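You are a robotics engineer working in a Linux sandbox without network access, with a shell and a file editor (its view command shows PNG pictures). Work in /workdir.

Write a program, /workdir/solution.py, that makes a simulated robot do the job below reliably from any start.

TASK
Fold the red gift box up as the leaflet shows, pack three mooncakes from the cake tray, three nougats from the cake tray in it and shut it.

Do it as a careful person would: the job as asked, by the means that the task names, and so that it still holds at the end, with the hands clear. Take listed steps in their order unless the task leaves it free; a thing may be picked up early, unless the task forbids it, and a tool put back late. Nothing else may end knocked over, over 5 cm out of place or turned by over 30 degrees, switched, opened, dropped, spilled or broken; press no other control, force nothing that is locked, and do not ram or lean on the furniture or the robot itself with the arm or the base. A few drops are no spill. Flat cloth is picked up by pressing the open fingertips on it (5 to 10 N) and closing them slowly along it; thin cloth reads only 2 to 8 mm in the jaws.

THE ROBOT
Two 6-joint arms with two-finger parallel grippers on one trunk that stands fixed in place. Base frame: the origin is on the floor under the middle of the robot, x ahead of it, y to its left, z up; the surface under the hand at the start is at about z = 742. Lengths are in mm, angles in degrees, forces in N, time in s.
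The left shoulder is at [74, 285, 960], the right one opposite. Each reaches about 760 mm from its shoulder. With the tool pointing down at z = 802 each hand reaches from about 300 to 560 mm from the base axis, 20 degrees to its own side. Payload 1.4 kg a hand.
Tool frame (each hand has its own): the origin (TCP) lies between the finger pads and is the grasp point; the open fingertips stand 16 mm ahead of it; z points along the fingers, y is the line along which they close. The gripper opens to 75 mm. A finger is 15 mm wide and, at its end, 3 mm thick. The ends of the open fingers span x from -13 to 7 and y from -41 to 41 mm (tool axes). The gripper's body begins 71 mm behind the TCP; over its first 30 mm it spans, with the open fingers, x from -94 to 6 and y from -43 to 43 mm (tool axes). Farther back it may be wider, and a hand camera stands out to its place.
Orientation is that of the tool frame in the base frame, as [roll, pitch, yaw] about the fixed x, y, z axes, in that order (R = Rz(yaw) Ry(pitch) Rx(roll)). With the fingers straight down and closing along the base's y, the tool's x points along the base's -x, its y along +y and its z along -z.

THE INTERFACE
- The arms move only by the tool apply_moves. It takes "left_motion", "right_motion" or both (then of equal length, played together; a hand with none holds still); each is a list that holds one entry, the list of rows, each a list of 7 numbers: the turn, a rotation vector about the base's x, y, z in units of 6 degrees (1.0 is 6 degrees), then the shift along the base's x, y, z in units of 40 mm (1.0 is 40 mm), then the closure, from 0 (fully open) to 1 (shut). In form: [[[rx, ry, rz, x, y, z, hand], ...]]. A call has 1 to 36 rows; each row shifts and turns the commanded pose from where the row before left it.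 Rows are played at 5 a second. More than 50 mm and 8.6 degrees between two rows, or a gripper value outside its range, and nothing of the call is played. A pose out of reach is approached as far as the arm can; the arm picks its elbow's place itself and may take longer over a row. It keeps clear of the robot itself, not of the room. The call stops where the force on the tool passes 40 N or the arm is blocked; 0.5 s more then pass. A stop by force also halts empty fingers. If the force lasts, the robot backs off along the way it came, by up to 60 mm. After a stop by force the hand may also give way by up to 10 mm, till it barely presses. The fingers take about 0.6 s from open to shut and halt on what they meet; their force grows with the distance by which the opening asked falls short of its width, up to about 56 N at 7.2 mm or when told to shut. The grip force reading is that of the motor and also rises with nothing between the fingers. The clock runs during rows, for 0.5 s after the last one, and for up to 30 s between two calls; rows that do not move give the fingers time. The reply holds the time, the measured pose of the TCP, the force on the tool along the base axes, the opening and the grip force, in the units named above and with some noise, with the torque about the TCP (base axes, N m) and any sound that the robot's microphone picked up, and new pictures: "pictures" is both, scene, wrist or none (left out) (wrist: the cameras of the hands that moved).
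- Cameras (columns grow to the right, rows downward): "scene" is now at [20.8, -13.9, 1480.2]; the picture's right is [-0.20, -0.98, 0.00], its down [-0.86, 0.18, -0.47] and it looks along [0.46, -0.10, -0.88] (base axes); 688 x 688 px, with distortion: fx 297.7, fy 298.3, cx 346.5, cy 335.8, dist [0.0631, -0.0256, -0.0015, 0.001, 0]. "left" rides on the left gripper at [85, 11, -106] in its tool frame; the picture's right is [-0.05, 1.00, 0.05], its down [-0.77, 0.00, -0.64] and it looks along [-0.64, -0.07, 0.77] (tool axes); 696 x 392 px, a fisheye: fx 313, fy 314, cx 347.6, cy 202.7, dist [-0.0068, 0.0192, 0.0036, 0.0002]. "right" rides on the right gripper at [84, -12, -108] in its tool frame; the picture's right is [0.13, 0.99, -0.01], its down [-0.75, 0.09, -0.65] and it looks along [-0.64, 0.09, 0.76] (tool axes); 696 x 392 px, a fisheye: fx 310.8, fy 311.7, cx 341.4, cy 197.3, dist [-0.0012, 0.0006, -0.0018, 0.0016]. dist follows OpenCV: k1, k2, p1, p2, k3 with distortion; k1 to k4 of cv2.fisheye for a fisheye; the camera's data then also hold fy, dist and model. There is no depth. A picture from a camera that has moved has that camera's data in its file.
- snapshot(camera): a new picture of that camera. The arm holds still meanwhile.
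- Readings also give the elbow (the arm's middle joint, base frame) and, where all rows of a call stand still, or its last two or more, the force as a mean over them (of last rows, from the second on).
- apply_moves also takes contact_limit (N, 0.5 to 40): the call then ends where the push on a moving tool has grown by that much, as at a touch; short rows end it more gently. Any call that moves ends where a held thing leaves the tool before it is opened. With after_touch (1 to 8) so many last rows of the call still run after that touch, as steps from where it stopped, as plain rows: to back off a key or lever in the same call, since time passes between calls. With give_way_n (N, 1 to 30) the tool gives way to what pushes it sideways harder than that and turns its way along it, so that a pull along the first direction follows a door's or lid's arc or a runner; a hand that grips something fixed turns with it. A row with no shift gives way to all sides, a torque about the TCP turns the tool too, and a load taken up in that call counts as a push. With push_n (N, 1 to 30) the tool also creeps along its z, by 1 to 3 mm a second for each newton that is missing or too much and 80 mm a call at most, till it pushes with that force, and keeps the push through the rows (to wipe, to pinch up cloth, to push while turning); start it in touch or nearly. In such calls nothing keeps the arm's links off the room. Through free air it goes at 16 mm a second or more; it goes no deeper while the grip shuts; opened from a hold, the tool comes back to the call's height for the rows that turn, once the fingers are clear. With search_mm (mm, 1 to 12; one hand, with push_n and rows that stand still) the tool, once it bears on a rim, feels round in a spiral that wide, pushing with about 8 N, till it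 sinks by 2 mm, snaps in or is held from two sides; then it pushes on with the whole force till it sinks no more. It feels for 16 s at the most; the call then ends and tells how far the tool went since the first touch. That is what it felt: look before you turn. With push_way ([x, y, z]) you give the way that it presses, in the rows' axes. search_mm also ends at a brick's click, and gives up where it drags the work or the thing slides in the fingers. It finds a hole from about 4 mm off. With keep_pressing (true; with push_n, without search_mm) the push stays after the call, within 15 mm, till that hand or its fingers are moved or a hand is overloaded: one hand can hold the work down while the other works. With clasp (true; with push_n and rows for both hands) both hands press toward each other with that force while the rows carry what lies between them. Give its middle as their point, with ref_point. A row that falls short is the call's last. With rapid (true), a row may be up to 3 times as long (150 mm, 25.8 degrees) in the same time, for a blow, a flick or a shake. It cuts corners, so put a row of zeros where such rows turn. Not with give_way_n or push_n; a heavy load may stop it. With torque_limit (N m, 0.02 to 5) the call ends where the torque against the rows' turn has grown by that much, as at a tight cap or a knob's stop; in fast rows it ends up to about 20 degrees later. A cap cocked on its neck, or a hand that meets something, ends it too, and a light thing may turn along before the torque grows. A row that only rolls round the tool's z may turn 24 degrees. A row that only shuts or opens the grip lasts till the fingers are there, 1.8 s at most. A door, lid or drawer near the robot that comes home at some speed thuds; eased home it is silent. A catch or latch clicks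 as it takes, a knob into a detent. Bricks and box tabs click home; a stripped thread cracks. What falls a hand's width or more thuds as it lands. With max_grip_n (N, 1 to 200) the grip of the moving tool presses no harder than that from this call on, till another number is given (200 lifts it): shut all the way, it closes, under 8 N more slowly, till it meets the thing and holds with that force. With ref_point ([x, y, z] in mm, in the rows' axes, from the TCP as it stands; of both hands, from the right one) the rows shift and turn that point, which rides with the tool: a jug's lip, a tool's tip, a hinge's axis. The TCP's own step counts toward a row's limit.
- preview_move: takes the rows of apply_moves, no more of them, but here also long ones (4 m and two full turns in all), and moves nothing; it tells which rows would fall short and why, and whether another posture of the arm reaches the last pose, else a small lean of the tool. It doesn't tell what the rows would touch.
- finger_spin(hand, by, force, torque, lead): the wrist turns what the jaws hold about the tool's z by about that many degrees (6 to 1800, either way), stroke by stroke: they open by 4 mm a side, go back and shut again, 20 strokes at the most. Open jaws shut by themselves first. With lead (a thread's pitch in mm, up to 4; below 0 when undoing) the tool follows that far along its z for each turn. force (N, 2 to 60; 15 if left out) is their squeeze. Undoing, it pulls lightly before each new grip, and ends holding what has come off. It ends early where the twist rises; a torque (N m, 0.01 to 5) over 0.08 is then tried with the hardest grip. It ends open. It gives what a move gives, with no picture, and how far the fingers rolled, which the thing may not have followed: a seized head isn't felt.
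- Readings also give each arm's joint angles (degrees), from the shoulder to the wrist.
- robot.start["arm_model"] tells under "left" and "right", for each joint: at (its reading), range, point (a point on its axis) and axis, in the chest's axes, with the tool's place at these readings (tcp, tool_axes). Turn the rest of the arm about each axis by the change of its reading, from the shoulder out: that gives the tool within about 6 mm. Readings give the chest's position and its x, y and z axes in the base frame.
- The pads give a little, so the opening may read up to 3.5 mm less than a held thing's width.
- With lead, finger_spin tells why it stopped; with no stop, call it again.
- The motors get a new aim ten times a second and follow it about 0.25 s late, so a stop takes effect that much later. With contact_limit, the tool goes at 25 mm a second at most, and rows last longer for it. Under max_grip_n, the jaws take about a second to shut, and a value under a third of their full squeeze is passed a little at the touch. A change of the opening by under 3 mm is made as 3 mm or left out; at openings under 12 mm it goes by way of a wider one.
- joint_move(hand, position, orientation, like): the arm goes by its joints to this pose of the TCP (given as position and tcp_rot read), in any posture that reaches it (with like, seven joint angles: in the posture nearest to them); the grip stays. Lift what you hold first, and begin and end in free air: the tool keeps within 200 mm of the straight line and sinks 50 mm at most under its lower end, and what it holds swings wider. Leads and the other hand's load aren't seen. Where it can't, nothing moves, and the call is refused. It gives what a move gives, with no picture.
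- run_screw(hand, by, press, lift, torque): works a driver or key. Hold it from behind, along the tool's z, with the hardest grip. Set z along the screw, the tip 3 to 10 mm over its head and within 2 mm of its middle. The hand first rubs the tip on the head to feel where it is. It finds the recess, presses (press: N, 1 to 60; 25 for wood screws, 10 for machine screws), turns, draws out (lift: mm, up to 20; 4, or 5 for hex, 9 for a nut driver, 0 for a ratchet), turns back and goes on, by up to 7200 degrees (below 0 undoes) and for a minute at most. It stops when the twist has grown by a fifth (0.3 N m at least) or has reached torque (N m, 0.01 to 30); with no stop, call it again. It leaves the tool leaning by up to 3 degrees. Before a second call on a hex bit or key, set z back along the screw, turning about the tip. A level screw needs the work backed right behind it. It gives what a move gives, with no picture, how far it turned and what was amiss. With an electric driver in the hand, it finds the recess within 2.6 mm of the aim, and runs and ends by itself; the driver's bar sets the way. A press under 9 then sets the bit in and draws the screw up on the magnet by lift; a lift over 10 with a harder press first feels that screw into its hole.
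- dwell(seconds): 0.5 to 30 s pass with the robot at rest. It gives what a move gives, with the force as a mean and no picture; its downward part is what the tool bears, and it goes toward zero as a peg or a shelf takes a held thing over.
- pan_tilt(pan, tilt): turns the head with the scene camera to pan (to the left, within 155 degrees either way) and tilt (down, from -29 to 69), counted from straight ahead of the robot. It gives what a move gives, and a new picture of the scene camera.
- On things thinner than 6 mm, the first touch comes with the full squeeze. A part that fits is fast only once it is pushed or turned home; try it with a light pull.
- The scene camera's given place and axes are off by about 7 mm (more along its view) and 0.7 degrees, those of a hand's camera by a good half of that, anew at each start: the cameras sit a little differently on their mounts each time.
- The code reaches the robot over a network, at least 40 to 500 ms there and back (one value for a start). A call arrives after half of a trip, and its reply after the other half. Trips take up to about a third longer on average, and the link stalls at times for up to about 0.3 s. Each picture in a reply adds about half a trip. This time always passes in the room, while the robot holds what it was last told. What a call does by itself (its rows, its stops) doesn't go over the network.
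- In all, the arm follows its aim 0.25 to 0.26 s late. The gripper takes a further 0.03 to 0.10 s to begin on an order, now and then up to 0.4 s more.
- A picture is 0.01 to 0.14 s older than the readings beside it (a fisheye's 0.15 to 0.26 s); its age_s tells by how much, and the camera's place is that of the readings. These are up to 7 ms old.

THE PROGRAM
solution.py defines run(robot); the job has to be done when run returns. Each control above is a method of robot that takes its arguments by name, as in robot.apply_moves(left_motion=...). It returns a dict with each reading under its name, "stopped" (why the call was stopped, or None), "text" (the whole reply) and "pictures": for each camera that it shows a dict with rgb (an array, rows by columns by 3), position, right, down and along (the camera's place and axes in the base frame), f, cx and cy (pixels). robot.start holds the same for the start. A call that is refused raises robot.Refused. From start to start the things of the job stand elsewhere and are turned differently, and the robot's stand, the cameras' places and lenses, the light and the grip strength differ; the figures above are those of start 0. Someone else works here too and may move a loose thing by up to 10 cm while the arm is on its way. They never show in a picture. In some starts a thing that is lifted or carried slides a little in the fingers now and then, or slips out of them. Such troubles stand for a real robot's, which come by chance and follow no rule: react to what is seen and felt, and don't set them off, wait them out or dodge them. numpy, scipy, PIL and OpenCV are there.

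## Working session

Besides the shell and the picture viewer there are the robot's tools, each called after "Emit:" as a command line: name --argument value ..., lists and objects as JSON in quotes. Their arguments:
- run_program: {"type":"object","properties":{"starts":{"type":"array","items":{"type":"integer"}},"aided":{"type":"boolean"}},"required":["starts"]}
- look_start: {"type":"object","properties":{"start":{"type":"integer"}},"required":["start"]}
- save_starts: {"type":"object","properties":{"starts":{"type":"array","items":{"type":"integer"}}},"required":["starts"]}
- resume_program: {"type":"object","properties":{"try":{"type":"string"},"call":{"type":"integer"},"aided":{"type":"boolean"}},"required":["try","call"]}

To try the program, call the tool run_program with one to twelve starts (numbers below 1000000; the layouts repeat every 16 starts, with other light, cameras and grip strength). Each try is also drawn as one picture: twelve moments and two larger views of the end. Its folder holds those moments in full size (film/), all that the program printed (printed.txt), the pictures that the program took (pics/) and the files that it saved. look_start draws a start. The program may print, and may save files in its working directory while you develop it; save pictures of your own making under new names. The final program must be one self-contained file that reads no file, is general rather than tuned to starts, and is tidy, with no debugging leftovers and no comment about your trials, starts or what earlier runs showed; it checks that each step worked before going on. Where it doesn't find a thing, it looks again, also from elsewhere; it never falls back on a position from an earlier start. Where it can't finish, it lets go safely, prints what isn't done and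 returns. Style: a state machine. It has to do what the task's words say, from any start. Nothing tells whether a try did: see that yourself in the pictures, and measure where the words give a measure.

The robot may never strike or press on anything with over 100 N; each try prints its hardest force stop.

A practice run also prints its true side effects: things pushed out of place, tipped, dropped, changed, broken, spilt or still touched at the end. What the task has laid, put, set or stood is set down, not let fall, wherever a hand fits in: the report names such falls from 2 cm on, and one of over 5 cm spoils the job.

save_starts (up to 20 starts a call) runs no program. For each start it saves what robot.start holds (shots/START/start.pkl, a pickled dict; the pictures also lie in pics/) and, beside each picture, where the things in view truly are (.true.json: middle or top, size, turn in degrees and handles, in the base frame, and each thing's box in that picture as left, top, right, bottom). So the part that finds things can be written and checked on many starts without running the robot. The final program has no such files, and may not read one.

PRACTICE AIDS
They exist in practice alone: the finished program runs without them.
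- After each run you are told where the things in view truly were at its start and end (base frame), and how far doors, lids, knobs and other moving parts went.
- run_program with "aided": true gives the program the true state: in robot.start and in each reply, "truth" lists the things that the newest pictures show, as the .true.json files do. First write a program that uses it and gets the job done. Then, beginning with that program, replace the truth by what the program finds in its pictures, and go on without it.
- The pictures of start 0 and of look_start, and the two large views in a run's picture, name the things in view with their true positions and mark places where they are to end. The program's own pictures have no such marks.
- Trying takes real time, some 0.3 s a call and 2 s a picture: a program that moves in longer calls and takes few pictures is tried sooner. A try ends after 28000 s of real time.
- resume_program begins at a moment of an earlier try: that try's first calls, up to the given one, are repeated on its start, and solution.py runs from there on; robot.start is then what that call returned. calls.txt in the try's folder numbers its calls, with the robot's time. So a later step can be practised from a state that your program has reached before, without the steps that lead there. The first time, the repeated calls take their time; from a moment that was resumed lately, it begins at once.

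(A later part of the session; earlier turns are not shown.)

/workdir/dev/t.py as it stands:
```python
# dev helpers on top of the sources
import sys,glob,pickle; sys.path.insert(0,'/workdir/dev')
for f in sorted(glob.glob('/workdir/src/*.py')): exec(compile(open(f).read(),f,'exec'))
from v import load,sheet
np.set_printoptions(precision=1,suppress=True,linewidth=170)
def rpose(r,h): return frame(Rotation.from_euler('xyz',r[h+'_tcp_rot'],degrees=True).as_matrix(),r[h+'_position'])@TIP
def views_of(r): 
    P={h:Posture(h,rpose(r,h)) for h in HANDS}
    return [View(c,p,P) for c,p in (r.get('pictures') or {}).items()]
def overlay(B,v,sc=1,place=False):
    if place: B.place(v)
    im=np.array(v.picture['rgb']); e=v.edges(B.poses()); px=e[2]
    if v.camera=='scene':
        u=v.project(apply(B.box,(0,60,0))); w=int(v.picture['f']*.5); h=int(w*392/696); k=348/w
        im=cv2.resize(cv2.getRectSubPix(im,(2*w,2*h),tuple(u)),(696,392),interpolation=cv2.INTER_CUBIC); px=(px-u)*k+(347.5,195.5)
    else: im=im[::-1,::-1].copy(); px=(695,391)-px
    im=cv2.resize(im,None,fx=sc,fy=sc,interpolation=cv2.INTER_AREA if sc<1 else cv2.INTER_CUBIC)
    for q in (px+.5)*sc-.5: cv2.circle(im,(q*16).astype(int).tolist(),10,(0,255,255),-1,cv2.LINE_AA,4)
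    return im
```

```bash
cd /workdir; sed -n 400,520p runs/098_start33/log.txt | grep -v -E 'w(0|1|6[0-9])$' | cut -c1-140; grep -E '^#(17[0-3]|19[7-9]|200|22[6-9]|25[6-9]|28[6-9]|31[2-5]|389|39[0-2]) ' runs/098_start33/log.txt; python dev/p.py 98.33 135:r 151:r 177:r 204:r 233:r 293:r -s 0.6
```

```text
#430 r[-236.1 -341.9 36.9] F(1 0 -1) w0 ct=(489,-378,749,-51,0)
== settle cake @430 t=677 cpu=47
#431 r[-317.9 -315.5 146.6] F(-0 0 -1) w73
== take cake @432 t=682 cpu=48
#433 r[-323.5 -291.3 148.0] F(3 -1 0) w73
   cake m (-10,-1,0) 45 0.57 e(-15,-6,-14)
#435 r[-254.9 -351.2 82.0] F(1 -1 1) w73
== settle cake @456 t=713 cpu=48
#457 r[-322.8 -315.7 147.6] F(-0 0 -0) w75
#459 r[-323.2 -451.1 53.6] F(-1 1 0) w75
   cake n (-4,-2,0) 49 0.82 e(-6,-4,-3)
#469 r[-327.5 -450.5 4.7] F(-2 0 1) w51
#470 r[-328.6 -451.0 36.6] F(0 1 0) w42 !stopped in row 3 (right hand): the held thing left the tool; the commanded pose is now the measured
  !! take cake: stopped in row 3 (right hand): the held thing left the tool; the commanded pose is now the measured one
== take cake @470 t=733 cpu=49
#471 l[-27.5 649.2 253.4] F(-0 0 1) w75
#472 l[-27.2 648.8 267.9] F(-1 -3 -1) w75
#473 l[-16.9 641.9 283.2] F(-2 -4 -4) w75 r[-318.2 -457.1 53.5] F(-3 1 0) w22
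#474 l[4.8 182.8 156.5] F(-2 1 -1) w75 r[-158.8 -92.3 159.7] F(-3 -3 -1) w75
   sv 0.99 (481,75,31)e(-8,1,1,0)
== recover @477 t=742 cpu=50
#478 l[-16.6 648.6 253.2] F(-0 -3 -1) w75
#479 r[-294.8 -288.0 151.5] F(-3 -0 -0) w75
== take cake @480 t=752 cpu=50
#481 r[-385.9 -360.0 147.1] F(0 -1 1) w75
   cake n (-19,2,0) 51 0.55 e(-21,-2,29)
#483 r[-347.8 -433.5 82.5] F(-1 1 -1) w75
#515 r[-321.7 -421.7 17.7] F(-6 -5 11) w0 ct=(490,-377,749,-51,0)
== settle cake @516 t=792 cpu=51
#517 r[-320.3 -300.0 147.6] F(3 -0 1) w75
== take cake @518 t=797 cpu=51
#519 r[-367.3 -355.0 148.2] F(0 0 1) w75
#170 r[-316.9 -370.5 35.2] F(-2 0 -1) w0
#171 r[-317.5 -371.0 33.6] F(-0 0 1) w0
#172 r[-318.2 -370.4 32.7] F(0 -0 2) w0
#173 r[-319.5 -370.5 51.8] F(0 0 -1) w0
#197 r[-202.4 -335.6 36.3] F(-3 1 4) w0
#198 r[-202.6 -335.4 35.5] F(-1 -0 6) w0
#199 r[-154.2 -334.8 32.8] F(-4 0 0) w0
#200 r[-154.1 -334.3 51.7] F(6 -2 -2) w0
#226 r[-177.9 -322.2 31.8] F(-4 0 3) w0
#227 r[-178.0 -322.0 31.3] F(-1 -0 7) w0
#228 r[-143.0 -356.3 27.9] F(-5 0 0) w0
#229 r[-144.0 -356.6 44.9] F(-1 1 -1) w0
#256 r[-175.5 -328.3 29.6] F(-2 -0 2) w0
#257 r[-175.7 -327.5 28.8] F(6 -1 5) w0
#258 r[-142.9 -363.9 25.6] F(-6 1 0) w0
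#259 r[-142.7 -363.5 44.1] F(-8 1 -0) w0
#286 r[-173.2 -326.8 30.3] F(-8 -0 3) w0
#287 r[-174.2 -326.2 29.3] F(4 1 4) w0
#288 r[-140.7 -365.6 25.7] F(-12 1 1) w0
#289 r[-141.0 -365.3 43.4] F(7 -0 -0) w0
#312 r[-162.4 -342.3 34.7] F(-0 0 1) w0
#313 r[-162.5 -342.1 32.0] F(-0 0 2) w0
#314 r[-162.6 -341.7 30.4] F(-1 0 2) w0
#315 r[-162.7 -341.4 48.9] F(-0 -0 -1) w0
#389 r[-174.3 -329.8 18.1] F(2 -0 1) w0
#390 r[-174.5 -329.6 17.1] F(2 0 1) w0
#391 r[-174.2 -329.2 16.6] F(-3 -0 3) w0
#392 r[-174.5 -329.2 33.4] F(-1 -0 -1) w0
```

```bash
cd /workdir; cat dev/p.py; ls -la tmp/a.png; ls runs/098_start33 runs/098_start33/pics | head -80
```

```text
# p.py run call[-call][:cams] ... [-s scale] [-o overlay] [-z zoom on tips]
exec(open('/workdir/dev/t.py').read())
def load2(n):
    L=pickle.load(open(sorted(glob.glob('/workdir/runs/%03d_start%s'%(int(str(n).split('.')[0]),(str(n)+'.*').split('.')[1])))[0]+'/out2.pkl','rb'))
    for e in L:
        for p in e['r']['pictures'].values(): p['rgb']=cv2.imdecode(p['rgb'],1)
    return L
def belief(b):
    B=Belief(); B.__dict__.update(pickle.loads(b)); return B
if __name__=='__main__' and len(sys.argv)>2:
    a=sys.argv[1:]; sc=.7; ov='-o' in a; zo='-z' in a; a=[x for x in a if x not in('-o','-z')]
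    if '-s' in a: k=a.index('-s'); sc=float(a[k+1]); a=a[:k]
    L=load2(a[0]); ims=[];lab=[]
    for s in a[1:]:
        i,_,c=s.partition(':'); lo,_,hi=i.partition('-'); lo=int(lo); hi=int(hi or lo)
        for k,e in enumerate(L):
            if lo<=e['n']<=hi:
                F=[x['fits'][-1][1] for x in L[k:]+L[k::-1] if 'fits' in x]
                for v in views_of(e['r']):
                    if c and v.camera[0] not in c: continue
                    if ov: im=overlay(belief(F[0]),v,sc,True)
                    else:
                        im=v.picture['rgb']
                        if v.camera=='scene':
                            t=e['T'].get('red gift box'); u=v.project(np.array(t['centre'] if t else [400,100,742])+[20,60,20]); w=int(v.picture['f']*.5); im=cv2.resize(cv2.getRectSubPix(im,(2*w,2*int(w*392/696)),tuple(u)),(696,392),interpolation=cv2.INTER_CUBIC)
                        elif zo: im=cv2.resize(cv2.getRectSubPix(im,(174,98),tuple(v.project(v.postures[v.camera].pose[:3,3])))[::-1,::-1],(696,392),interpolation=cv2.INTER_CUBIC)
                        else: im=im[::-1,::-1]
                        im=cv2.resize(im,None,fx=sc,fy=sc,interpolation=cv2.INTER_AREA if sc<1 else cv2.INTER_CUBIC)
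                    ims.append(im); lab.append('%d %s'%(e['n'],v.camera[0]))
    sheet(ims,min(len(ims),max(1,int(2.1/sc))),labels=lab)
-rw-r--r-- 1 agent agent 837976 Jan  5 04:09 tmp/a.png
runs/098_start33:
calls.txt
cp103.pkl
cp124.pkl
cp131.pkl
cp133.pkl
cp147.pkl
cp149.pkl
cp173.pkl
cp175.pkl
cp200.pkl
cp202.pkl
cp229.pkl
cp231.pkl
cp259.pkl
cp261.pkl
cp27.pkl
cp289.pkl
cp291.pkl
cp30.pkl
cp315.pkl
cp329.pkl
cp348.pkl
cp355.pkl
cp357.pkl
cp392.pkl
cp394.pkl
cp430.pkl
cp432.pkl
cp456.pkl
cp470.pkl
cp477.pkl
cp480.pkl
cp49.pkl
cp516.pkl
cp518.pkl
cp542.pkl
cp555.pkl
cp575.pkl
cp581.pkl
cp597.pkl
cp603.pkl
cp614.pkl
cp621.pkl
cp63.pkl
cp632.pkl
cp639.pkl
cp650.pkl
cp657.pkl
cp66.pkl
cp668.pkl
cp675.pkl
cp686.pkl
cp693.pkl
cp694.pkl
cp80.pkl
cp87.pkl
film
film.png
log.txt
out2.pkl
pics
printed.txt
solution.py

runs/098_start33/pics:
000_left.json
000_left.png
000_right.json
000_right.png
000_scene.json
000_scene.png
003_scene.json
003_scene.png
004_scene.json
004_scene.png
007_left.json
007_left.png
008_scene.json
008_scene.png
```

View /workdir/tmp/a.png

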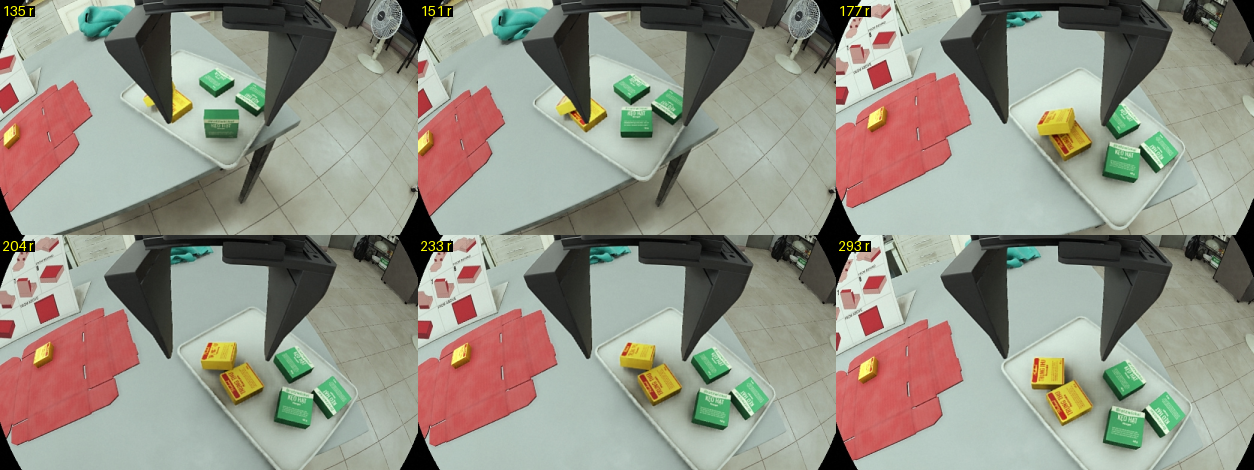

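```bash
cd /workdir; sed -n 520,760p runs/098_start33/log.txt | grep -E '^(==|   cake|  !!|   tray|END)|!' | cut -c1-120; python dev/p.py 98.33 396:r 434:r 482:r 520:r 544-545:r 583-584:r -s 0.6
```

```text
   cake n (-9,-7,0) 42 0.54 e(-12,-11,1)
== settle cake @542 t=823 cpu=52
   cake n (-2,-2,0) 50 0.83 e(-5,-4,-0)
== take cake @555 t=842 cpu=53
   cake n (-1,-1,0) 52 0.37 e(-8,0,-2)
   cake n (2,3,0) 51 0.39 e(-7,4,-1)
   cake m (-1,-0,0) 47 0.81 e(-6,-3,-2)
== take cake @575 t=874 cpu=54
   cake m (3,4,0) 51 0.69 e(-6,4,13)
   cake m (4,2,0) 52 0.49 e(-4,7,1)
== place cake @581 t=885 cpu=54
   cake m (7,-1,0) 48 0.84 e(-5,-0,3)
== take cake @597 t=908 cpu=55
   cake m (3,2,0) 52 0.65 e(-5,2,-3)
   cake m (1,1,0) 51 0.67 e(-4,2,-2)
== place cake @603 t=918 cpu=55
   tray (482,-376,129)(212,292) 0.42 e(-8,1) 
  !! find cakes: no more cakes are in sight
== find cakes @614 t=942 cpu=58
== recover @621 t=952 cpu=58
   tray (484,-380,130)(212,292) 0.48 e(-6,-3) 
  !! find cakes: no more cakes are in sight
== find cakes @632 t=977 cpu=61
== recover @639 t=986 cpu=61
   tray (483,-378,130)(211,293) 0.44 e(-7,-1) 
  !! find cakes: no more cakes are in sight
== find cakes @650 t=1011 cpu=64
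== recover @657 t=1020 cpu=64
   tray (480,-376,130)(212,293) 0.41 e(-10,1) 
  !! find cakes: no more cakes are in sight
== find cakes @668 t=1045 cpu=67
== recover @675 t=1054 cpu=67
   tray (483,-379,129)(212,291) 0.47 e(-7,-2) 
  !! find cakes: no more cakes are in sight
== find cakes @686 t=1079 cpu=70
== recover @693 t=1089 cpu=70
END stuck
  !! Not done: find cakes, settle cake, take cake, place cake, shut lid, clear box, return tray, check lid
== end @694 t=1096 cpu=70
```

```bash
cd /workdir; cat src/f_worker.py src/c_arms.py src/bb_things.py
```

```text
# ---------------------------------------------------------------- working at the table

AWAY = {hand: frame(attitude(75 * side, 15), (130, 620 * side, 1000)) for hand, side in HANDS.items()}
WORKPLACE = np.array([405, 0])  # where both hands reach best
PLACES = list(product(range(320, 500, 20), range(-150, 271, 30), (-15, 0, 15)))  # x, y and turn


class Worker:
    """Keeps track of what is on the table, moves it about, and teams the hands up on the box."""

    def __init__(self, robot):
        self.robot, self.belief, self.random = robot, Belief(), np.random.default_rng(0)
        self.arms = Arms(robot, self.belief)
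        self.table = self.tray = self.actor = self.holder = self.hold = None
        self.clutter, self.cakes, self.packed = NOTHING, [], []
        self.tried = []  # the poses at which work began; what has to be done again is done another way

    @property
    def level(self):
        return self.belief.box[2, 3] - CARD / 2

    @property
    def headroom(self):
        return self.level + standing(self.belief.angles)[:, 2].max(initial=40) + 25

    @property
    def room(self):
        return Room(self.table, np.r_[self.clutter, rim_balls(self.tray, 18), cake_balls(self.cakes)], self.tried)

    @property
    def room_for_tray(self):
        return Room(self.table, np.r_[self.clutter, card_balls(self.belief.poses())], self.tried)

    @property
    def room_for_hand(self):
        card = card_balls(self.belief.poses())
        return Room(self.table, np.r_[self.clutter, card[card[:, 2] > self.level + 10]], self.tried)

    @property
    def supply(self):
        """Where the tray is expected."""
        return self.tray.pose[:3, 3] if self.tray else np.median([cake.foot for cake in self.cakes], 0)

    @property
    def server(self):
        """The hand on the tray's side of the box."""
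        return "left" if self.tray.pose[1, 3] > self.belief.box[1, 3] else "right"

    def go(self, height, **poses):
        """Take hands over a height to these poses; they open unless they carry a cake."""
        self.arms.travel(height, **{hand: Goal(within_reach(hand, pose), 0 if self.arms.carries(hand) else OPEN)
                                    for hand, pose in poses.items()})

    def serve(self, pose):
        """Take the serving hand to a pose, as low as the card beneath its way allows; the other hand keeps away."""
        hand, card = self.server, card_balls(self.belief.poses())
        if length(self.arms.tip(other(hand)) - AWAY[other(hand)][:3, 3]) > 50:
            self.go(self.headroom, **{other(hand): AWAY[other(hand)]})
        track = balls_at(np.linspace(self.arms.tip(hand), pose[:3, 3], 12), 75)
        beneath = gap((card * (1, 1, 0, 1))[:, None], track * (1, 1, 0, 1)) < 0
        self.go(card[beneath, 2].max(initial=self.level + 30) + 20, **{hand: pose})

    def look(self, camera):
        return self.belief.place(self.arms.view(camera))

    def overview(self, attempt, turns=(0,)):
        """A picture of the whole table; each attempt turns the head another way."""
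        self.go(max(self.headroom, 900), **AWAY)
        self.robot.pan_tilt(pan=(20, 0, -20)[attempt % 3], tilt=62)
        view = self.look("scene")
        self.belief.locate(view, turns)
        return view

    def calibrate(self):
        """Learn the errors of the arms from looks at the flat box in different postures."""
        for hand in HANDS:
            foot = np.r_[FOOT[hand][:2], self.level]
            for reach, spin, height in ((380, 0, 190), (480, -70, 110), (480, 70, 110), (500, 0, 70)):
                line = np.maximum(self.belief.box[:3, 3] - foot, (380, -999, 0))
                place = foot + min(length(line), reach) * unit(line) - 60 * heading(bearing(line) + spin) + height * Z
                self.go(0, **{**AWAY, hand: frame(attitude(bearing(line) + spin), place)})
                view, scene = self.arms.view(hand), self.look("scene")
                if hand in self.belief.mount or self.belief.find_mount(view):
                    self.belief.locate(scene)
                    self.belief.update([view, scene])
            if hand not in self.belief.mount:
                raise Trouble("a hand's camera does not show its fingertips")

    def survey(self, name="floor", *choices):
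        """Look where the box is, from beside one of its panels, and which of each choice of states it is in."""
        belief = self.belief
        x, y, _ = apply(belief.poses()[name], PANELS[name].corners.mean(0))
        x, z = max(x - 90, 290), max(self.level + 160, self.headroom)
        self.go(self.headroom, **{hand: frame(attitude(-25 * side, 10), (x, side * np.clip(side * y + 160, -60, 520), z))
                                  for hand, side in HANDS.items()})
        if not belief.explain([self.look("scene"), *map(self.look, HANDS)], 5, choices):
            belief.loosen(20)
            raise Trouble("the box does not look as expected")

    def glance(self, *hands):
        """Check with the hands' cameras that the box is where it was, and learn how the hands stand to it."""
        views, belief = list(map(self.look, hands)), self.belief
        before = belief.mean.copy(), belief.covariance.copy()
        belief.loosen(2)
        if belief.update(views) < 0.5:
            belief.mean, belief.covariance = before
            raise Trouble("the box is not where it was")
        return views

    def hide_packed(self, view):
        """Disregard the packed cakes in a picture, and expect no cake to show through a wall."""
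        poses = self.belief.poses()
        outside = [name for name, pose in poses.items() if (view.pose - pose)[:3, 3] @ pose[:3, 2] < 0]
        view.clear *= 1 - view.cover(poses, outside)
        for cake in self.packed:
            view.hide(apply(self.belief.box, cake.foot + 1.04 * cake.size * CAKE_SHAPE * WRAPPER_PLACE))
        return view

    def see_cakes(self, view):
        """Note the loose cakes that a picture shows; those that it cannot show are taken to be where they were."""
        packed = [apply(self.belief.box, cake.foot) for cake in self.packed]
        hidden = [cake for cake in self.cakes if sample(view.clear, view.project(cake_balls([cake])[:, :3])).mean() < 0.8]
        self.cakes = []
        for cake in find_cakes(self.hide_packed(view), self.level + TRAY_FLOOR) + hidden:
            if all(length(cake.foot - foot) > 36 for foot in packed + [known.foot for known in self.cakes]):
                self.cakes.append(cake)
        self.cakes = [cake for cake in self.cakes if length(cake.foot - [self.supply, self.belief.box[:3, 3]]).min() < 240]

    def see_tray(self, view):
        """Find the tray and its cakes in a picture, where it is expected or else farther off."""
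        self.see_cakes(view)
        if not self.tray and not self.cakes:
            raise Trouble("no cakes are in sight")
        cakes = [cake for cake in self.cakes if length(cake.foot - self.belief.box[:3, 3]) > 110]
        near, far = (fit_tray(view, np.r_[self.supply[:2], self.level], cakes, spread) for spread in (40, 120))
        tray = far if far.match > near.match + 0.05 else near
        if tray.match < 0.15:
            raise Trouble("the tray is not in sight")
        self.tray = tray

    def view_from_above(self, point):
        aim = azimuth(self.server, point)
        self.serve(frame(attitude(aim), np.r_[point[:2], self.level + 150] - 100 * heading(aim)))
        return self.look(self.server)

    def move(self, step, settle=0, options=(), **paths):
        """Move hands through goals of the box frame."""
        self.arms.move(step, settle, options, **{hand: [placed(self.belief.box, goal) for goal in goals]
                                                 for hand, goals in paths.items()})

    def touch(self, **goals):
        return self.arms.touch(**{hand: placed(self.belief.box, goal) for hand, goal in goals.items()})

    def at_rest(self, hand):
        """The goal, in the box frame, at which a hand stays where it is without pushing."""
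        return Goal(np.linalg.inv(self.belief.box) @ self.arms.pose(hand))

    def lift(self, *hands):
        self.move(10, **{hand: [raised(self.at_rest(hand), height) for height in (0, 20)] for hand in hands})

    def choose(self, work, origin, room):
        ways = plan(work, origin, room).ways
        if not ways:
            raise Trouble("the hands have no room for this")
        self.tried += [origin @ way.goals[0].pose for way in ways.values()][:1]
        return ways

    def hover(self, ways):
        """Bring the hands over their first goals for a last look; a hand that has none goes out of the way."""
        goals = {hand: Goal(pose, OPEN) for hand, pose in AWAY.items()}
        for hand, (_, _, (goal, *_)) in ways.items():
            goals[hand] = placed(self.belief.box, raised(Goal(goal.pose, goal.opening), max(70 - goal.pose[2, 3], 15)))
        self.arms.travel(self.headroom, **goals)
        self.glance(*ways)

    def fits(self, start, end):
        """Whether the box has room to slide straight from one pose to another, and stands safely there."""
        card = apply(blend(start, end, np.linspace(0, 1, 6)), card_balls(panel_poses(np.eye(4), self.belief.angles))[:, :3])
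        shadow = balls_at(card * (1, 1, 0) + self.level * Z, np.maximum(card[..., 2] - self.level - 45, 16))  # wider if tall
        gaps = np.array([gap(balls_at(card, CARD), self.clutter), gap(shadow, rim_balls(self.tray))])
        return all(gaps.min(1) > np.minimum(gaps[:, 0] - 2, 8)) and inset(self.table, apply(end, [(0, 0, 0), (0, 150, 0)])).min() > 70

    def sliding(self, start, end):
        return sliding(self.belief.angles, np.linalg.inv(start) @ end, cake_balls(self.packed))

    def can_slide(self, start, end, bound=999):
        return np.allclose(start, end) or self.fits(start, end) and plan(self.sliding(start, end), start, self.room, bound).ways

    def best_place(self, works, places):
        """The pose that best suits these pieces of work, counting the effort of sliding the box to it; None if none does."""
        box, room = self.belief.box, self.room
        targets, askew = [(0, box)], wrapped(bearing(box[:, 0]), 180)
        for x, y, spin in {(x, y, spin * (abs(spin) > 6)) for x, y, yaw in places for spin in (0, yaw - askew)}:
            target = frame(turn(Z, spin) @ box[:3, :3], (x, y, box[2, 3]))
            effort = 20 + 0.08 * length(apply(target, (0, 30, 0))[:2] - WORKPLACE) + 15 * bool(spin) + 0.2 * abs(spin)
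            targets.append((effort, target))
        best, choice = 330, None
        for cost, target in sorted(targets, key=lambda option: option[0]):
            if cost > best - 3:
                break
            halt = frame(box[:3, :3], target[:3, 3])  # it may only be possible to turn it once it is there
            detour = length((halt - box)[:3, 3]) > 25 and self.fits(halt, target)
            if not (detour or target is box or self.fits(box, target)):
                continue
            for work, most in zip(works, (999, 80, 80)):  # what comes later can be done elsewhere
                cost += plan(work, target, room, min(best - cost, most)).cost if cost < best - 1 else 0
            if cost < best - 3 and self.can_slide(box, target):
                best, choice = cost, target
            elif cost < best - 18 and detour and self.can_slide(box, halt) and self.can_slide(halt, target, 45):
                best, choice = cost + 15, halt
        return choice

    def slide(self, target, *choices):
        ways = self.choose(self.sliding(self.belief.box, target), self.belief.box, self.room)
        self.hover(ways)
        self.move(20, **{hand: [raised(way.goals[0], 18)._replace(force=0 * Z)] for hand, way in ways.items()})
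        paths, heights = {}, self.touch(**{hand: way.goals[1] for hand, way in ways.items()})
        for hand, way in ways.items():
            pull = 3 * unit(way.goals[-1].pose[:3, 3] - way.goals[0].pose[:3, 3])
            paths[hand] = [raised(goal, heights[hand])._replace(force=goal.force + pull * (number > 0))
                           for number, goal in enumerate(way.goals[1:])]
        self.move(12, **paths)
        lags = {hand: (path[-1].pose - self.at_rest(hand).pose)[:3, 3] * (1, 1, 0) for hand, path in paths.items()}
        self.move(12, **{hand: [path[-1]._replace(pose=shifted(path[-1].pose, lags[hand]))] for hand, path in paths.items()})
        self.lift(*ways)
        self.belief.expect_box(target, 10)
        self.survey("floor", *choices)

    def make_room(self, *works):
        """Slide the box until it stands well for these pieces of work."""
        for _ in range(3):
            target = self.best_place(works, PLACES)
            if target is None:
                target = self.best_place(works, self.random.uniform((300, -150, -25), (490, 180, 30), (2000, 3)))
            if target is None or np.allclose(target, self.belief.box):
                break
            self.slide(target)

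    def team_up(self, work, *later):
        """Hold the box down with one hand and bring the other over the start of its stroke; tell what they chose."""
        self.make_room(work, *later)
        ways = self.choose(work, self.belief.box, self.room)
        self.hover(ways)
        self.actor, self.holder = ways
        press = ways[self.holder].goals[0]
        self.hold = raised(press, self.touch(**{self.holder: press})[self.holder])
        self.move(5, **{self.holder: [self.hold]})
        return [way.choice for way in ways.values()]

    def stroke(self, goals, step=8, **options):
        """Move the working hand while the holding hand takes up its push."""
        braces = [self.hold._replace(force=self.hold.force - goal.force * (0.55, 0.55, 0)) for goal in goals]
        try:
            self.move(step, 0, options, **{self.actor: goals, self.holder: braces})
        except Trouble as trouble:
            if "held thing" not in str(trouble):  # card that gives way between the fingers is reported so
                raise

    def prise(self, crease, hook):
        """Lift a flat panel by friction on its cut edge until it stays ajar. A light first bite leaves more edge for the second."""
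        for effort in (0.68, 1):
            height = self.touch(**{self.actor: beside_panel(crease, hook)})[self.actor]
            self.stroke([raised(prising(crease, hook, angle, effort), height)
                         for angle in np.r_[0, 0, 0, 0:6:1.5, 7:22:3.5, np.linspace(25, crease.AJAR, 6)]], 45)
            self.arms.wait(4)
            self.stroke([on_panel(crease, hook, crease.AJAR - 6, 0, 0), beside_panel(crease, hook, 14, 25)], 20)

    def bend(self, crease, target, *later):
        """Bend a panel up from the table to an angle, and keep it there for its crease to set."""
        hook, _ = self.team_up(creasing(self.belief.angles, crease, target), *later)
        start = sum(self.belief.angles[name] for name in crease.state(0))
        if start < 16:
            self.prise(crease, hook)
< truncated lines 275-346 >
...so that they give a wanted force."""

    def __init__(self, robot, belief):
        self.robot, self.belief, self.reading = robot, belief, robot.start
        self.command = {hand: self.read(hand) for hand in HANDS}
        self.opening = {hand: self.width(hand) for hand in HANDS}
        self.heard = ""

    def note(self, reading):
        self.reading = reading
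        self.heard += "".join(re.findall(r"heard:.*", reading["text"]))

    def read(self, hand):
        rotation = Rotation.from_euler("xyz", self.reading[hand + "_tcp_rot"], degrees=True)
        return frame(rotation.as_matrix(), self.reading[hand + "_position"]) @ TIP

    def pose(self, hand):
        return self.belief.arm_error(hand, Posture(hand, self.read(hand))) @ self.read(hand)

    def tip(self, hand):
        return self.pose(hand)[:3, 3]

    def width(self, hand):
        return self.reading[hand + "_gripper_width"]

    def carries(self, hand):
        return self.opening[hand] < 1 and self.width(hand) > 15

    def force(self, hand):
        return np.array(self.reading[hand + "_contact_force"])

    def aim(self, hand, goal):
        pose = goal.pose
        for _ in range(2):
            pose = np.linalg.inv(self.belief.arm_error(hand, Posture(hand, pose))) @ goal.pose
        return within_reach(hand, Posture(hand, pose).led(goal.force), 3)

    def move(self, step=40.0, settle=0, options=(), **paths):
        """Take hands through lists of goals, `step` mm a row; tell why that was stopped, if it was."""
        track = {hand: [(self.command[hand], self.opening[hand])] for hand in paths}
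        for goals in zip(*paths.values()):
            legs = {hand: between(track[hand][-1][0], self.aim(hand, goal)) for hand, goal in zip(paths, goals)}
            count = int(max(max(length(spin) / 8, length(shift) / step) for spin, shift in legs.values())) + 1
            for (hand, (spin, shift)), goal in zip(legs.items(), goals):
                pose, opening = track[hand][-1]
                change = 0 if goal.opening is None else goal.opening - opening
                track[hand] += [(frame(turn(spin, share) @ pose[:3, :3], pose[:3, 3] + share * shift),
                                 opening + share * change) for share in np.arange(1, count + 1) / count]
        for points in track.values():
            points += points[-1:] * settle
        for first in range(0, len(points) - 1, 36):
            parts = {hand: points[first:first + 37] for hand, points in track.items()}
            motions = {hand + "_motion": [list(map(self.row, part, part[1:]))] for hand, part in parts.items()}
            self.note(self.robot.apply_moves(**motions, **dict(options)))
            short = {hand: int(row) for hand, row in re.findall(r"(\w+) hand out of reach.*?row (\d+)", self.reading["text"])}
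            for hand, part in parts.items():
                self.command[hand], self.opening[hand] = part[min(short.values(), default=-1) - (hand in short)]
            if self.reading["stopped"] and not short:
                self.command = {hand: self.read(hand) for hand in HANDS}
            if self.reading["stopped"] or short:
                raise Trouble(self.reading["stopped"] or "a hand fell short of its goal")

    @staticmethod
    def row(start, end):
        spin, shift = between(*(pose @ np.linalg.inv(TIP) for pose, _ in (start, end)))
        return np.r_[spin / 6, shift / 40, np.clip(1 - end[1] / OPEN, 0, 1)].tolist()

    def route(self, hand, goal, height):
        """Goals that take a hand up to a height, across, and down; it turns at the end that is on its own side."""
        start, end = (within_reach(hand, shifted(pose, Z * max(height - pose[2, 3], 0)))
                      for pose in (self.pose(hand), goal.pose))
        yaws = [bearing(posture.axes[1]) - 90 + HANDS[hand] * posture.angles[5]
                for posture in (Posture(hand, start), Posture(hand, end))]
        lean, shift = between(*(frame(turn(Z, -yaw) @ pose[:3, :3], pose[:3, 3]) for yaw, pose in zip(yaws, (start, end))))
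        goals = []
        for share in np.linspace(0, 1, 9):
            turned = np.clip(2 * share - (shift[1] * HANDS[hand] > 0), 0, 1)
            spin = turn(Z, np.interp(turned, (0, 1), yaws)) @ turn(lean, turned) @ turn(Z, -yaws[0])
            pose = within_reach(hand, frame(spin @ start[:3, :3], start[:3, 3] + share * shift))
            if 0 < share < 1:
                pose = shifted(pose, X * max(26 - deck_gap(Posture(hand, pose).balls(OPEN)), 0))
            goals.append(Goal(pose, np.interp(share, (0, 1), (self.opening[hand], goal.opening))))
        return goals + [goal]

    def travel(self, height, **goals):
        """Take hands over a height to their goals; one waits where it would come near the other."""
        self.belief.play.update(dict.fromkeys(goals, 0))
        routes = {hand: [Goal(self.pose(hand), self.opening[hand])] for hand in HANDS}
        for hand, goal in goals.items():
            routes[hand] += self.route(hand, goal, height)
        left, right = ([Posture(hand, goal.pose).balls(goal.opening) for goal in routes[hand]] for hand in HANDS)
        timings = {(0, 0): (25, [])}
        for i, j in list(np.ndindex(len(left), len(right)))[1:]:
            room, steps = max((timings[key] for key in ((i - 1, j - 1), (i - 1, j), (i, j - 1)) if key in timings),
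                              key=lambda timing: timing[0] - 0.5 * len(timing[1]))
            timings[i, j] = min(room, gap(left[i], right[j])), steps + [dict(left=i, right=j)]
        self.move(48, 1, **{hand: [routes[hand][step[hand]] for step in timings[i, j][1]] for hand in goals})
        for hand in goals:  # rows are relative, so in free air their sum is drawn toward the reading
            spin, shift = between(self.command[hand], self.read(hand))
            lost = length(spin) > 2.5 or length(shift) > 10
            self.command[hand] = self.read(hand) if lost else shifted(self.command[hand], 0.25 * shift)

    def escape(self, hand, pose):
        """Take a hand to a pose by its joints, which gets it out of a posture that rows cannot leave."""
        tool = pose @ np.linalg.inv(TIP)
        self.note(self.robot.joint_move(hand=hand, position=tool[:3, 3].tolist(),
                                        orientation=Rotation.from_matrix(tool[:3, :3]).as_euler("xyz", degrees=True).tolist(),
                                        like=np.insert(Posture(hand, pose).angles, 2, 0).tolist()))
        self.command[hand] = self.read(hand)

    def feel(self, depth, **goals):
        """Lower hands through their goals until they bear on something; tell how far above its goal each one does."""
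        self.move(20, **{hand: [Goal(shifted(goal.pose, height * Z)) for height in (15, 8, 3)] for hand, goal in goals.items()})
        friction, heights = {hand: np.clip(self.force(hand)[2], 0, 6) for hand in goals}, {}
        for height in np.arange(1, -depth, -1.5):
            self.move(**{hand: [Goal(shifted(goals[hand].pose, height * Z), None, -2 * Z)] for hand in goals.keys() - heights})
            for hand in goals.keys() - heights:
                if self.force(hand)[2] > friction[hand] + 4:
                    heights[hand] = self.tip(hand)[2] - goals[hand].pose[2, 3]
            if len(heights) == len(goals):
                break
        return heights

    def touch(self, **goals):
        heights = self.feel(16, **goals)
        if len(heights) < len(goals):
            raise Trouble("the fingertips found nothing to bear on")
        return heights

    def wait(self, seconds):
        self.note(self.robot.dwell(seconds=seconds))

    def view(self, camera):
        picture = self.robot.snapshot(camera=camera)["pictures"][camera]
        return View(camera, picture, {hand: Posture(hand, self.read(hand)) for hand in HANDS})



# ---------------------------------------------------------------- cakes, tray and table

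KINDS = ("mooncake", "nougat")
CAKE_SIZE, CAKE_SHAPE = 47.0, np.array([1, 1, 0.43])
TRAY_FLOOR, TRAY_RIM = 4.0, 12.0
Cake = namedtuple("Cake", "kind foot yaw size match")
Tray = namedtuple("Tray", "pose size match")
Table = namedtuple("Table", "normals offsets")


def make_wrapper():
    """Points on a cake of size one, with their normals and areas; the band on its top counts against its colour."""
    def scatter(count):
        return [((index + 0.5) / count - 0.5, (index * 0.618034 + 0.5 / count) % 1 - 0.5) for index in range(count)]

    patches = [((x, y, 1), Z, (-0.3 if 0.24 < x < 0.47 and abs(y) < 0.45 else 1) / 144) for x, y in scatter(144)]
    for normal in (X, Y, -X, -Y):
        patches += [(normal / 2 + x * np.cross(normal, Z) + (y + 0.5) * Z, normal, CAKE_SHAPE[2] / 55) for x, y in scatter(55)]
    return [np.array(column, float) for column in zip(*patches)]


WRAPPER_PLACE, WRAPPER_NORMAL, WRAPPER_AREA = make_wrapper()
RIM_NORMAL = np.repeat([X, Y, -X, -Y], 17, 0)
RIM_PLACE = RIM_NORMAL / 2 + scaled(np.tile(np.linspace(-0.42, 0.42, 17), 4), np.cross(Z, RIM_NORMAL))


def fit_cake(view, guess, spread, sizes=7, tilt=0):
    """The cake near a guess that fits a picture best; with a tilt of 90 it stands on edge."""
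    colour, sight = view.colours[guess.kind], unit(view.pose[:3, 3] - guess.foot)
    around = guess.foot + WRAPPER_PLACE * (guess.size * CAKE_SHAPE + (spread, spread, 0))
    full = max(np.percentile(sample(colour, view.project(around)), 93), 0.25)
    votes = np.clip(6 * colour / full - 2.7, -1, 1) * np.maximum(view.clear, colour > full / 2)
    places, normals = np.array([WRAPPER_PLACE * CAKE_SHAPE, WRAPPER_NORMAL]) @ turn(X, tilt)
    places -= (0, (places[:, 1].min() + places[:, 1].max()) / 2, places[:, 2].min())

    def score(trials):
        turns, sizes = turn(Z, -trials[:, 3]), trials[:, 4]
        points = trials[:, None, :3] + sizes[:, None, None] * places @ turns
        shown = np.maximum(normals @ turns @ sight, 0) * WRAPPER_AREA
        return dot(sample(votes, view.project(points)), shown) * (sizes / guess.size) ** 2

    best, match = climb(score, np.r_[guess.foot, 0, guess.size], (spread, spread, 0, 200, sizes))
    return Cake(guess.kind, best[:3], *best[3:], match)


def find_cakes(view, floor):
    """The cakes that a picture shows, best first: patches of their colour that are as large as a cake and no larger."""
    grid, cakes = table_grid(floor, 4), []
    for kind in KINDS:
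        patch = np.float32(sample(view.colours[kind], view.project(grid + 17 * Z)) > 0.17)
        fill = cv2.blur(patch, (9, 9)) * (cv2.dilate(cv2.blur(patch, (31, 31)), disc(35)) < 0.8) * (grid[..., 0] < 750)
        while fill.max() > 0.45:
            place = grid.reshape(-1, 3)[fill.argmax()]
            cake = fit_cake(view, Cake(kind, place, 0, CAKE_SIZE, 0), 12)
            cakes += [cake] * int(cake.match > 0.3 and all(length(cake.foot - known.foot) > 36 for known in cakes))
            fill[length(grid - cake.foot) < 40] = 0
    return sorted(cakes, key=lambda cake: -cake.match)


def cake_balls(cakes):
    corners = np.array(list(product((-0.36, 0, 0.36), (-0.36, 0, 0.36), (0.25,))))
    return balls_at(np.reshape([cake.foot + cake.size * corners @ turn(Z, -cake.yaw) for cake in cakes], (-1, 3)), 8)


def fit_tray(view, middle, cakes, spread):
    """The tray near a point of the table: its rim is a thin dark line around the cakes."""
    grey, free = np.log(view.rgb.mean(2) + 10), np.uint8(view.card < -0.5)
    corners = cake_balls(cakes)[:, :3]
    for pixel in view.project(corners):
        cv2.circle(free, pixel.round().astype(int).tolist(), 4, 0, -1)

    def tray(trials, match=0):
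        return Tray(frame(turn(Z, trials[..., 3]), trials[..., :3]), trials[..., 4:], match)

    def score(trials):
        pose, size, _ = tray(trials)
        pixels = view.project(np.array([apply(pose, RIM_PLACE * size[:, None] + out * RIM_NORMAL + 6 * Z) for out in (-2, -11, 7)]))
        shades = sample(grey, pixels)
        line = np.clip(shades[1:] - shades[0], -0.04, 0.1).mean(0) * sample(free, pixels).min(0)
        outside = (abs(apply(np.linalg.inv(pose), corners)) - size[:, None] / 2)[..., :2].max(2) + 8
        return 10 * line.mean(1) - 0.002 * np.clip(outside, 0, 10).sum(1)

    fits = [climb(score, np.r_[middle, yaw, 190, 268, 0], (spread, spread, 0, 12, 22, 26, 0)) for yaw in range(0, 180, 20)]
    return tray(*max(fits, key=lambda fit: fit[1]))


def rim_balls(tray, radius=5):
    return balls_at(apply(tray.pose, RIM_PLACE * tray.size - 3 * RIM_NORMAL + 7 * Z), radius)


def find_table(view, points):
    """The right and the front edge of the table on which these points lie. An edge may hide behind the deck."""
    def score(normals, offsets, places):
        line = scaled(offsets, normals)[:, None] + scaled(places, np.cross(Z, normals)[:, None]) + points[0, 2] * Z
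        pixels = view.project(line + scaled([[[5], [13], [21]], [[-5], [-13], [-21]]], normals)[..., None, :])
        pixels = np.moveaxis(pixels, 2, 0)
        step = length(np.diff(np.median(sample(view.rgb, pixels), 2), axis=1))[:, 0]
        return ((np.minimum(step, 14 + 0.1 * step) - 9) * (sample(view.card, pixels).max((1, 2)) < -0.5)).mean(1)

    def right_score(trials):
        normals = heading(trials[:, 0])
        return score(normals, (normals @ points.T).min(1) - trials[:, 1], -np.arange(330, 900, 15))

    (yaw, beyond), _ = climb(right_score, np.array([90, 330]), (30, 290))
    normals = heading(np.array([yaw, yaw - 90]))
    right, front = (normals @ points.T).min(1) - (beyond, 20)
    fronts = np.arange(front, 0, -2)
    scores = score(np.tile(normals[1], (len(fronts), 1)), fronts, right + np.arange(20, 1300, 15))
    return Table(normals, np.array([right, fronts[scores.argmax()]]))


def inset(table, points):
    """How far points lie inside the table's edges."""
    return (points @ table.normals.T - table.offsets).min(-1)


def find_clutter(view, height, known):
    """Balls that cover what else stands on the table: coloured things, and the leaflet with its two large red pictures."""
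    grid = table_grid(height, 5)
    pixels = view.project(grid)
    rgb, apart = sample(view.rgb, pixels), gap(balls_at(grid[:, :, None], 0), known) > 30
    cold = (rgb[..., 1] > 1.4 * rgb[..., 0] + 10) & apart
    balls = [balls_at(grid[::5, ::5][cv2.erode(np.uint8(cold), disc(3))[::5, ::5] > 0] + 20 * Z, 35)]
    pictures = cv2.morphologyEx(np.uint8((sample(view.redness, pixels) > 0.25) & apart), cv2.MORPH_OPEN, disc(4))
    count, labels = cv2.connectedComponents(pictures)
    middles = sorted((grid[labels == label].mean(0) for label in range(1, count)), key=lambda middle: middle[0])[:2]
    if len(middles) == 2:
        along = unit(np.subtract(*sorted(middles, key=lambda middle: -middle[1])))
        foot = frame(turn(Z, bearing(along) - 90), np.mean(middles, 0))
        balls.append(balls_at(apply(foot, [(0.3 * z - 45, y, z) for y in range(-200, 193, 32) for z in range(0, 260, 40)]), 30))
    return np.concatenate(balls)
```

View /workdir/tmp/a.png

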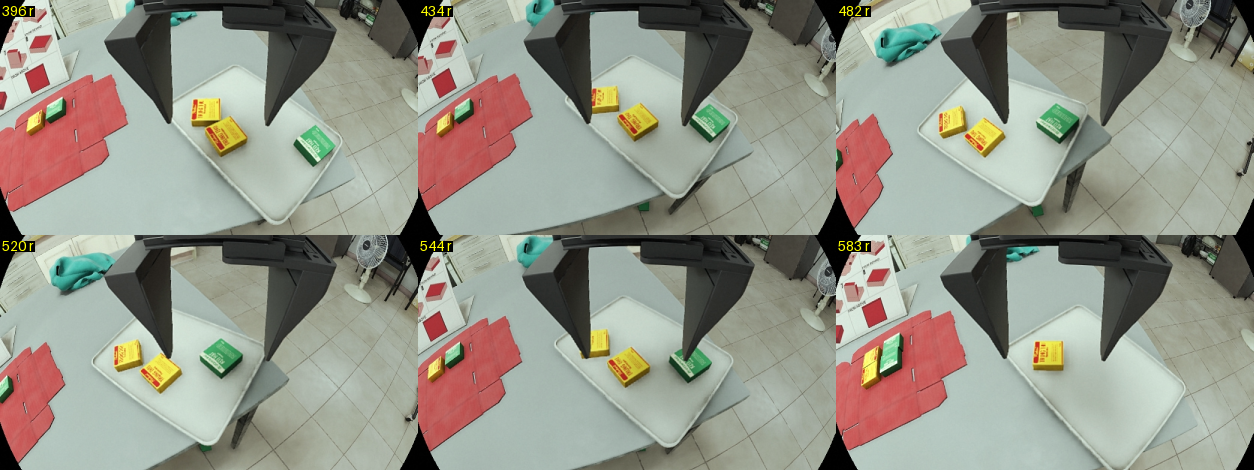

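```bash
cd /workdir; grep -n -A14 'def probes' src/e_ways.py; grep -n -A22 'def cake_grips' src/e_ways.py; grep -n -A16 'def parking' src/e_ways.py; grep -n -A8 '^def gap' src/a_geometry.py; sed -n 272,320p src/f_worker.py
```

```text
248:def probes(foot):
249-    """The ways to come down on a cake with shut fingertips, however it lies."""
250-    return [Way(lean, None, [Goal(frame(tilt @ attitude(yaw), foot + height * Z), 0, -3 * Z) for height in (55, 25)])
251-            for (lean, tilt), yaw in product(LEANS, range(0, 360, 45))]
252-
253-
254-def cake_grips(cakes, kinds, tray, box, hand):
255-    """The ways to take a cake of these kinds, the cheaper the more room the fingers have; one astray in the box comes first."""
256-    for cake in (cake for cake in cakes if cake.kind in kinds):
257-        around = np.r_[rim_balls(tray), cake_balls([known for known in cakes if known is not cake])]
258-        for yaw in cake.yaw + np.arange(0, 360, 90):
259-            goals = [at_cake(cake.foot, yaw, height, cake.size + 15) for height in (2, 50)]
260-            room = gap(hand_balls(*goals[0][:2])[:2], around)
261-            cost = 2 * max(15 - room, 0) + 0.05 * abs(wrapped(yaw - azimuth(hand, cake.foot)))
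262-            yield Way(cost + 100 * (length(cake.foot - box[:3, 3]) > 110), (cake, yaw), goals)
254:def cake_grips(cakes, kinds, tray, box, hand):
255-    """The ways to take a cake of these kinds, the cheaper the more room the fingers have; one astray in the box comes first."""
256-    for cake in (cake for cake in cakes if cake.kind in kinds):
257-        around = np.r_[rim_balls(tray), cake_balls([known for known in cakes if known is not cake])]
258-        for yaw in cake.yaw + np.arange(0, 360, 90):
259-            goals = [at_cake(cake.foot, yaw, height, cake.size + 15) for height in (2, 50)]
260-            room = gap(hand_balls(*goals[0][:2])[:2], around)
261-            cost = 2 * max(15 - room, 0) + 0.05 * abs(wrapped(yaw - azimuth(hand, cake.foot)))
262-            yield Way(cost + 100 * (length(cake.foot - box[:3, 3]) > 110), (cake, yaw), goals)
263-
233:def parking(tray, cakes, box, hand, room):
234-    """The nearest place for the tray that leaves room for folding and keeps its cakes within reach."""
235-    middle, rim = tray.pose[:3, 3], rim_balls(tray)[::2]
236-    shifts = np.array(list(product(range(-200, 161, 10), range(0, 361, 10), [0]))) * (1, HANDS[hand], 1)
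237-    points, needed = rim[:, :3] + shifts[:, None], LID_ROOM if box[1, 1] * HANDS[hand] > 0 else FRONT_ROOM
238-    costs = (0.3 * length(shifts) + np.maximum(needed - (HANDS[hand] * points[..., 1]).min(1), 0)
239-             + np.maximum(abs(length((middle + shifts - FOOT[hand])[:, :2]) - 380) - 50, 0))
240-    footing = np.minimum(inset(room.table, points).min(1) + 50, inset(room.table, cake_balls(cakes)[:, :3] + shifts[:, None]).min(1, initial=99))
241-    for number in np.argsort(costs):
242-        gaps = gap(balls_at(rim[:, :3] + np.linspace(0, shifts[number], 8)[:, None], 5), room.obstacles)
243-        if gaps.min() > min(gaps[0] - 4, 10) and footing[number] > 0:
244-            return middle + shifts[number]
245-    return middle
246-
247-
248-def probes(foot):
249-    """The ways to come down on a cake with shut fingertips, however it lies."""
98:def gap(balls, others):
99-    """The room between two sets of balls (x, y, z, radius)."""
100-    distances = cdist(balls[..., :3].reshape(-1, 3), others[:, :3]) - others[:, 3]
101-    return (distances.min(1, initial=999).reshape(balls.shape[:-1]) - balls[..., 3]).min(-1)
102-
103-
104-def climb(score, start, spread, count=400, rounds=9):
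105-    """The numbers near `start` that score best, and their score: the best of each round seed the next."""
106-    random, spread = np.random.default_rng(0), np.asarray(spread, float)
        start = sum(self.belief.angles[name] for name in crease.state(0))
        if start < 16:
            self.prise(crease, hook)
            start = 10
        self.stroke([beside_panel(crease, hook, 10, start, 8)], 10)
        goals = [on_panel(crease, hook, angle, 9) for angle in np.linspace(start + 2, target, 13)]
        self.stroke(goals, 12)
        for name, angle in crease.state(target).items():
            self.belief.expect_fold(name, SET * angle)
        self.arms.wait(8)
        back = [on_panel(crease, hook, angle, 9, 0) for angle in np.linspace(target - 10, SET * target - 10, 6)]
        self.stroke(back + [raised(back[-1], 25)], 12)
        self.lift(self.holder)

    def drag_tray(self, place):
        """Pinch the tray's rim and draw it over the table to a place."""
        arms, hand, tray = self.arms, self.server, self.tray
        shift = (place - tray.pose[:3, 3]) * (1, 1, 0)
        ways = self.choose(Work(Ways(rim_grips(tray, shift), cake_balls(self.cakes), [hand])), np.eye(4), self.room_for_hand)
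        self.go(self.headroom, **{hand: raised(ways[hand].goals[0], 90).pose})
        self.see_tray(self.look(hand))
        if length(self.tray.pose[:3, 3] - tray.pose[:3, 3]) > 25:
            raise Trouble("the tray is not where it was")
        grip = on_rim(self.tray, *ways[hand].choice)
        arms.move(25, 1, **{hand: [raised(grip, 30)]})
        pose = raised(grip, arms.touch(**{hand: grip})[hand] + 1.5).pose
        arms.move(10, 5, dict(max_grip_n=25), **{hand: [Goal(pose), Goal(pose, 0)]})
        arms.move(12, 2, **{hand: [Goal(shifted(pose, share * shift + 2 * Z), 0, 1.5 * unit(shift)) for share in np.linspace(0, 1, 6)]})
        end = arms.pose(hand)
        arms.move(10, 3, dict(max_grip_n=200), **{hand: [Goal(end), Goal(end, 22)]})
        self.lift(hand)
        shift, before = (end - pose)[:3, 3] * (1, 1, 0), (self.tray, self.cakes)
        self.tray = self.tray._replace(pose=shifted(self.tray.pose, shift))
        self.cakes = [cake._replace(foot=cake.foot + shift) for cake in self.cakes]
        try:
            self.see_tray(self.view_from_above(self.supply))
        except Trouble:  # it has not come along
            self.tray, self.cakes = before
            raise

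    def let_go(self):
        """Ease off, open the fingers a little unless they carry a cake, and lift them away from the robot."""
        arms = self.arms
        for shift in ((0, 0, 0), (0, 0, 15), (12, 0, 15)):
            goals = {hand: [Goal(shifted(arms.pose(hand), shift), max(arms.opening[hand], 22))]
                     for hand in HANDS if not arms.carries(hand)}
            with suppress(Trouble):
                arms.move(12, 1, dict(max_grip_n=200), **goals)
```

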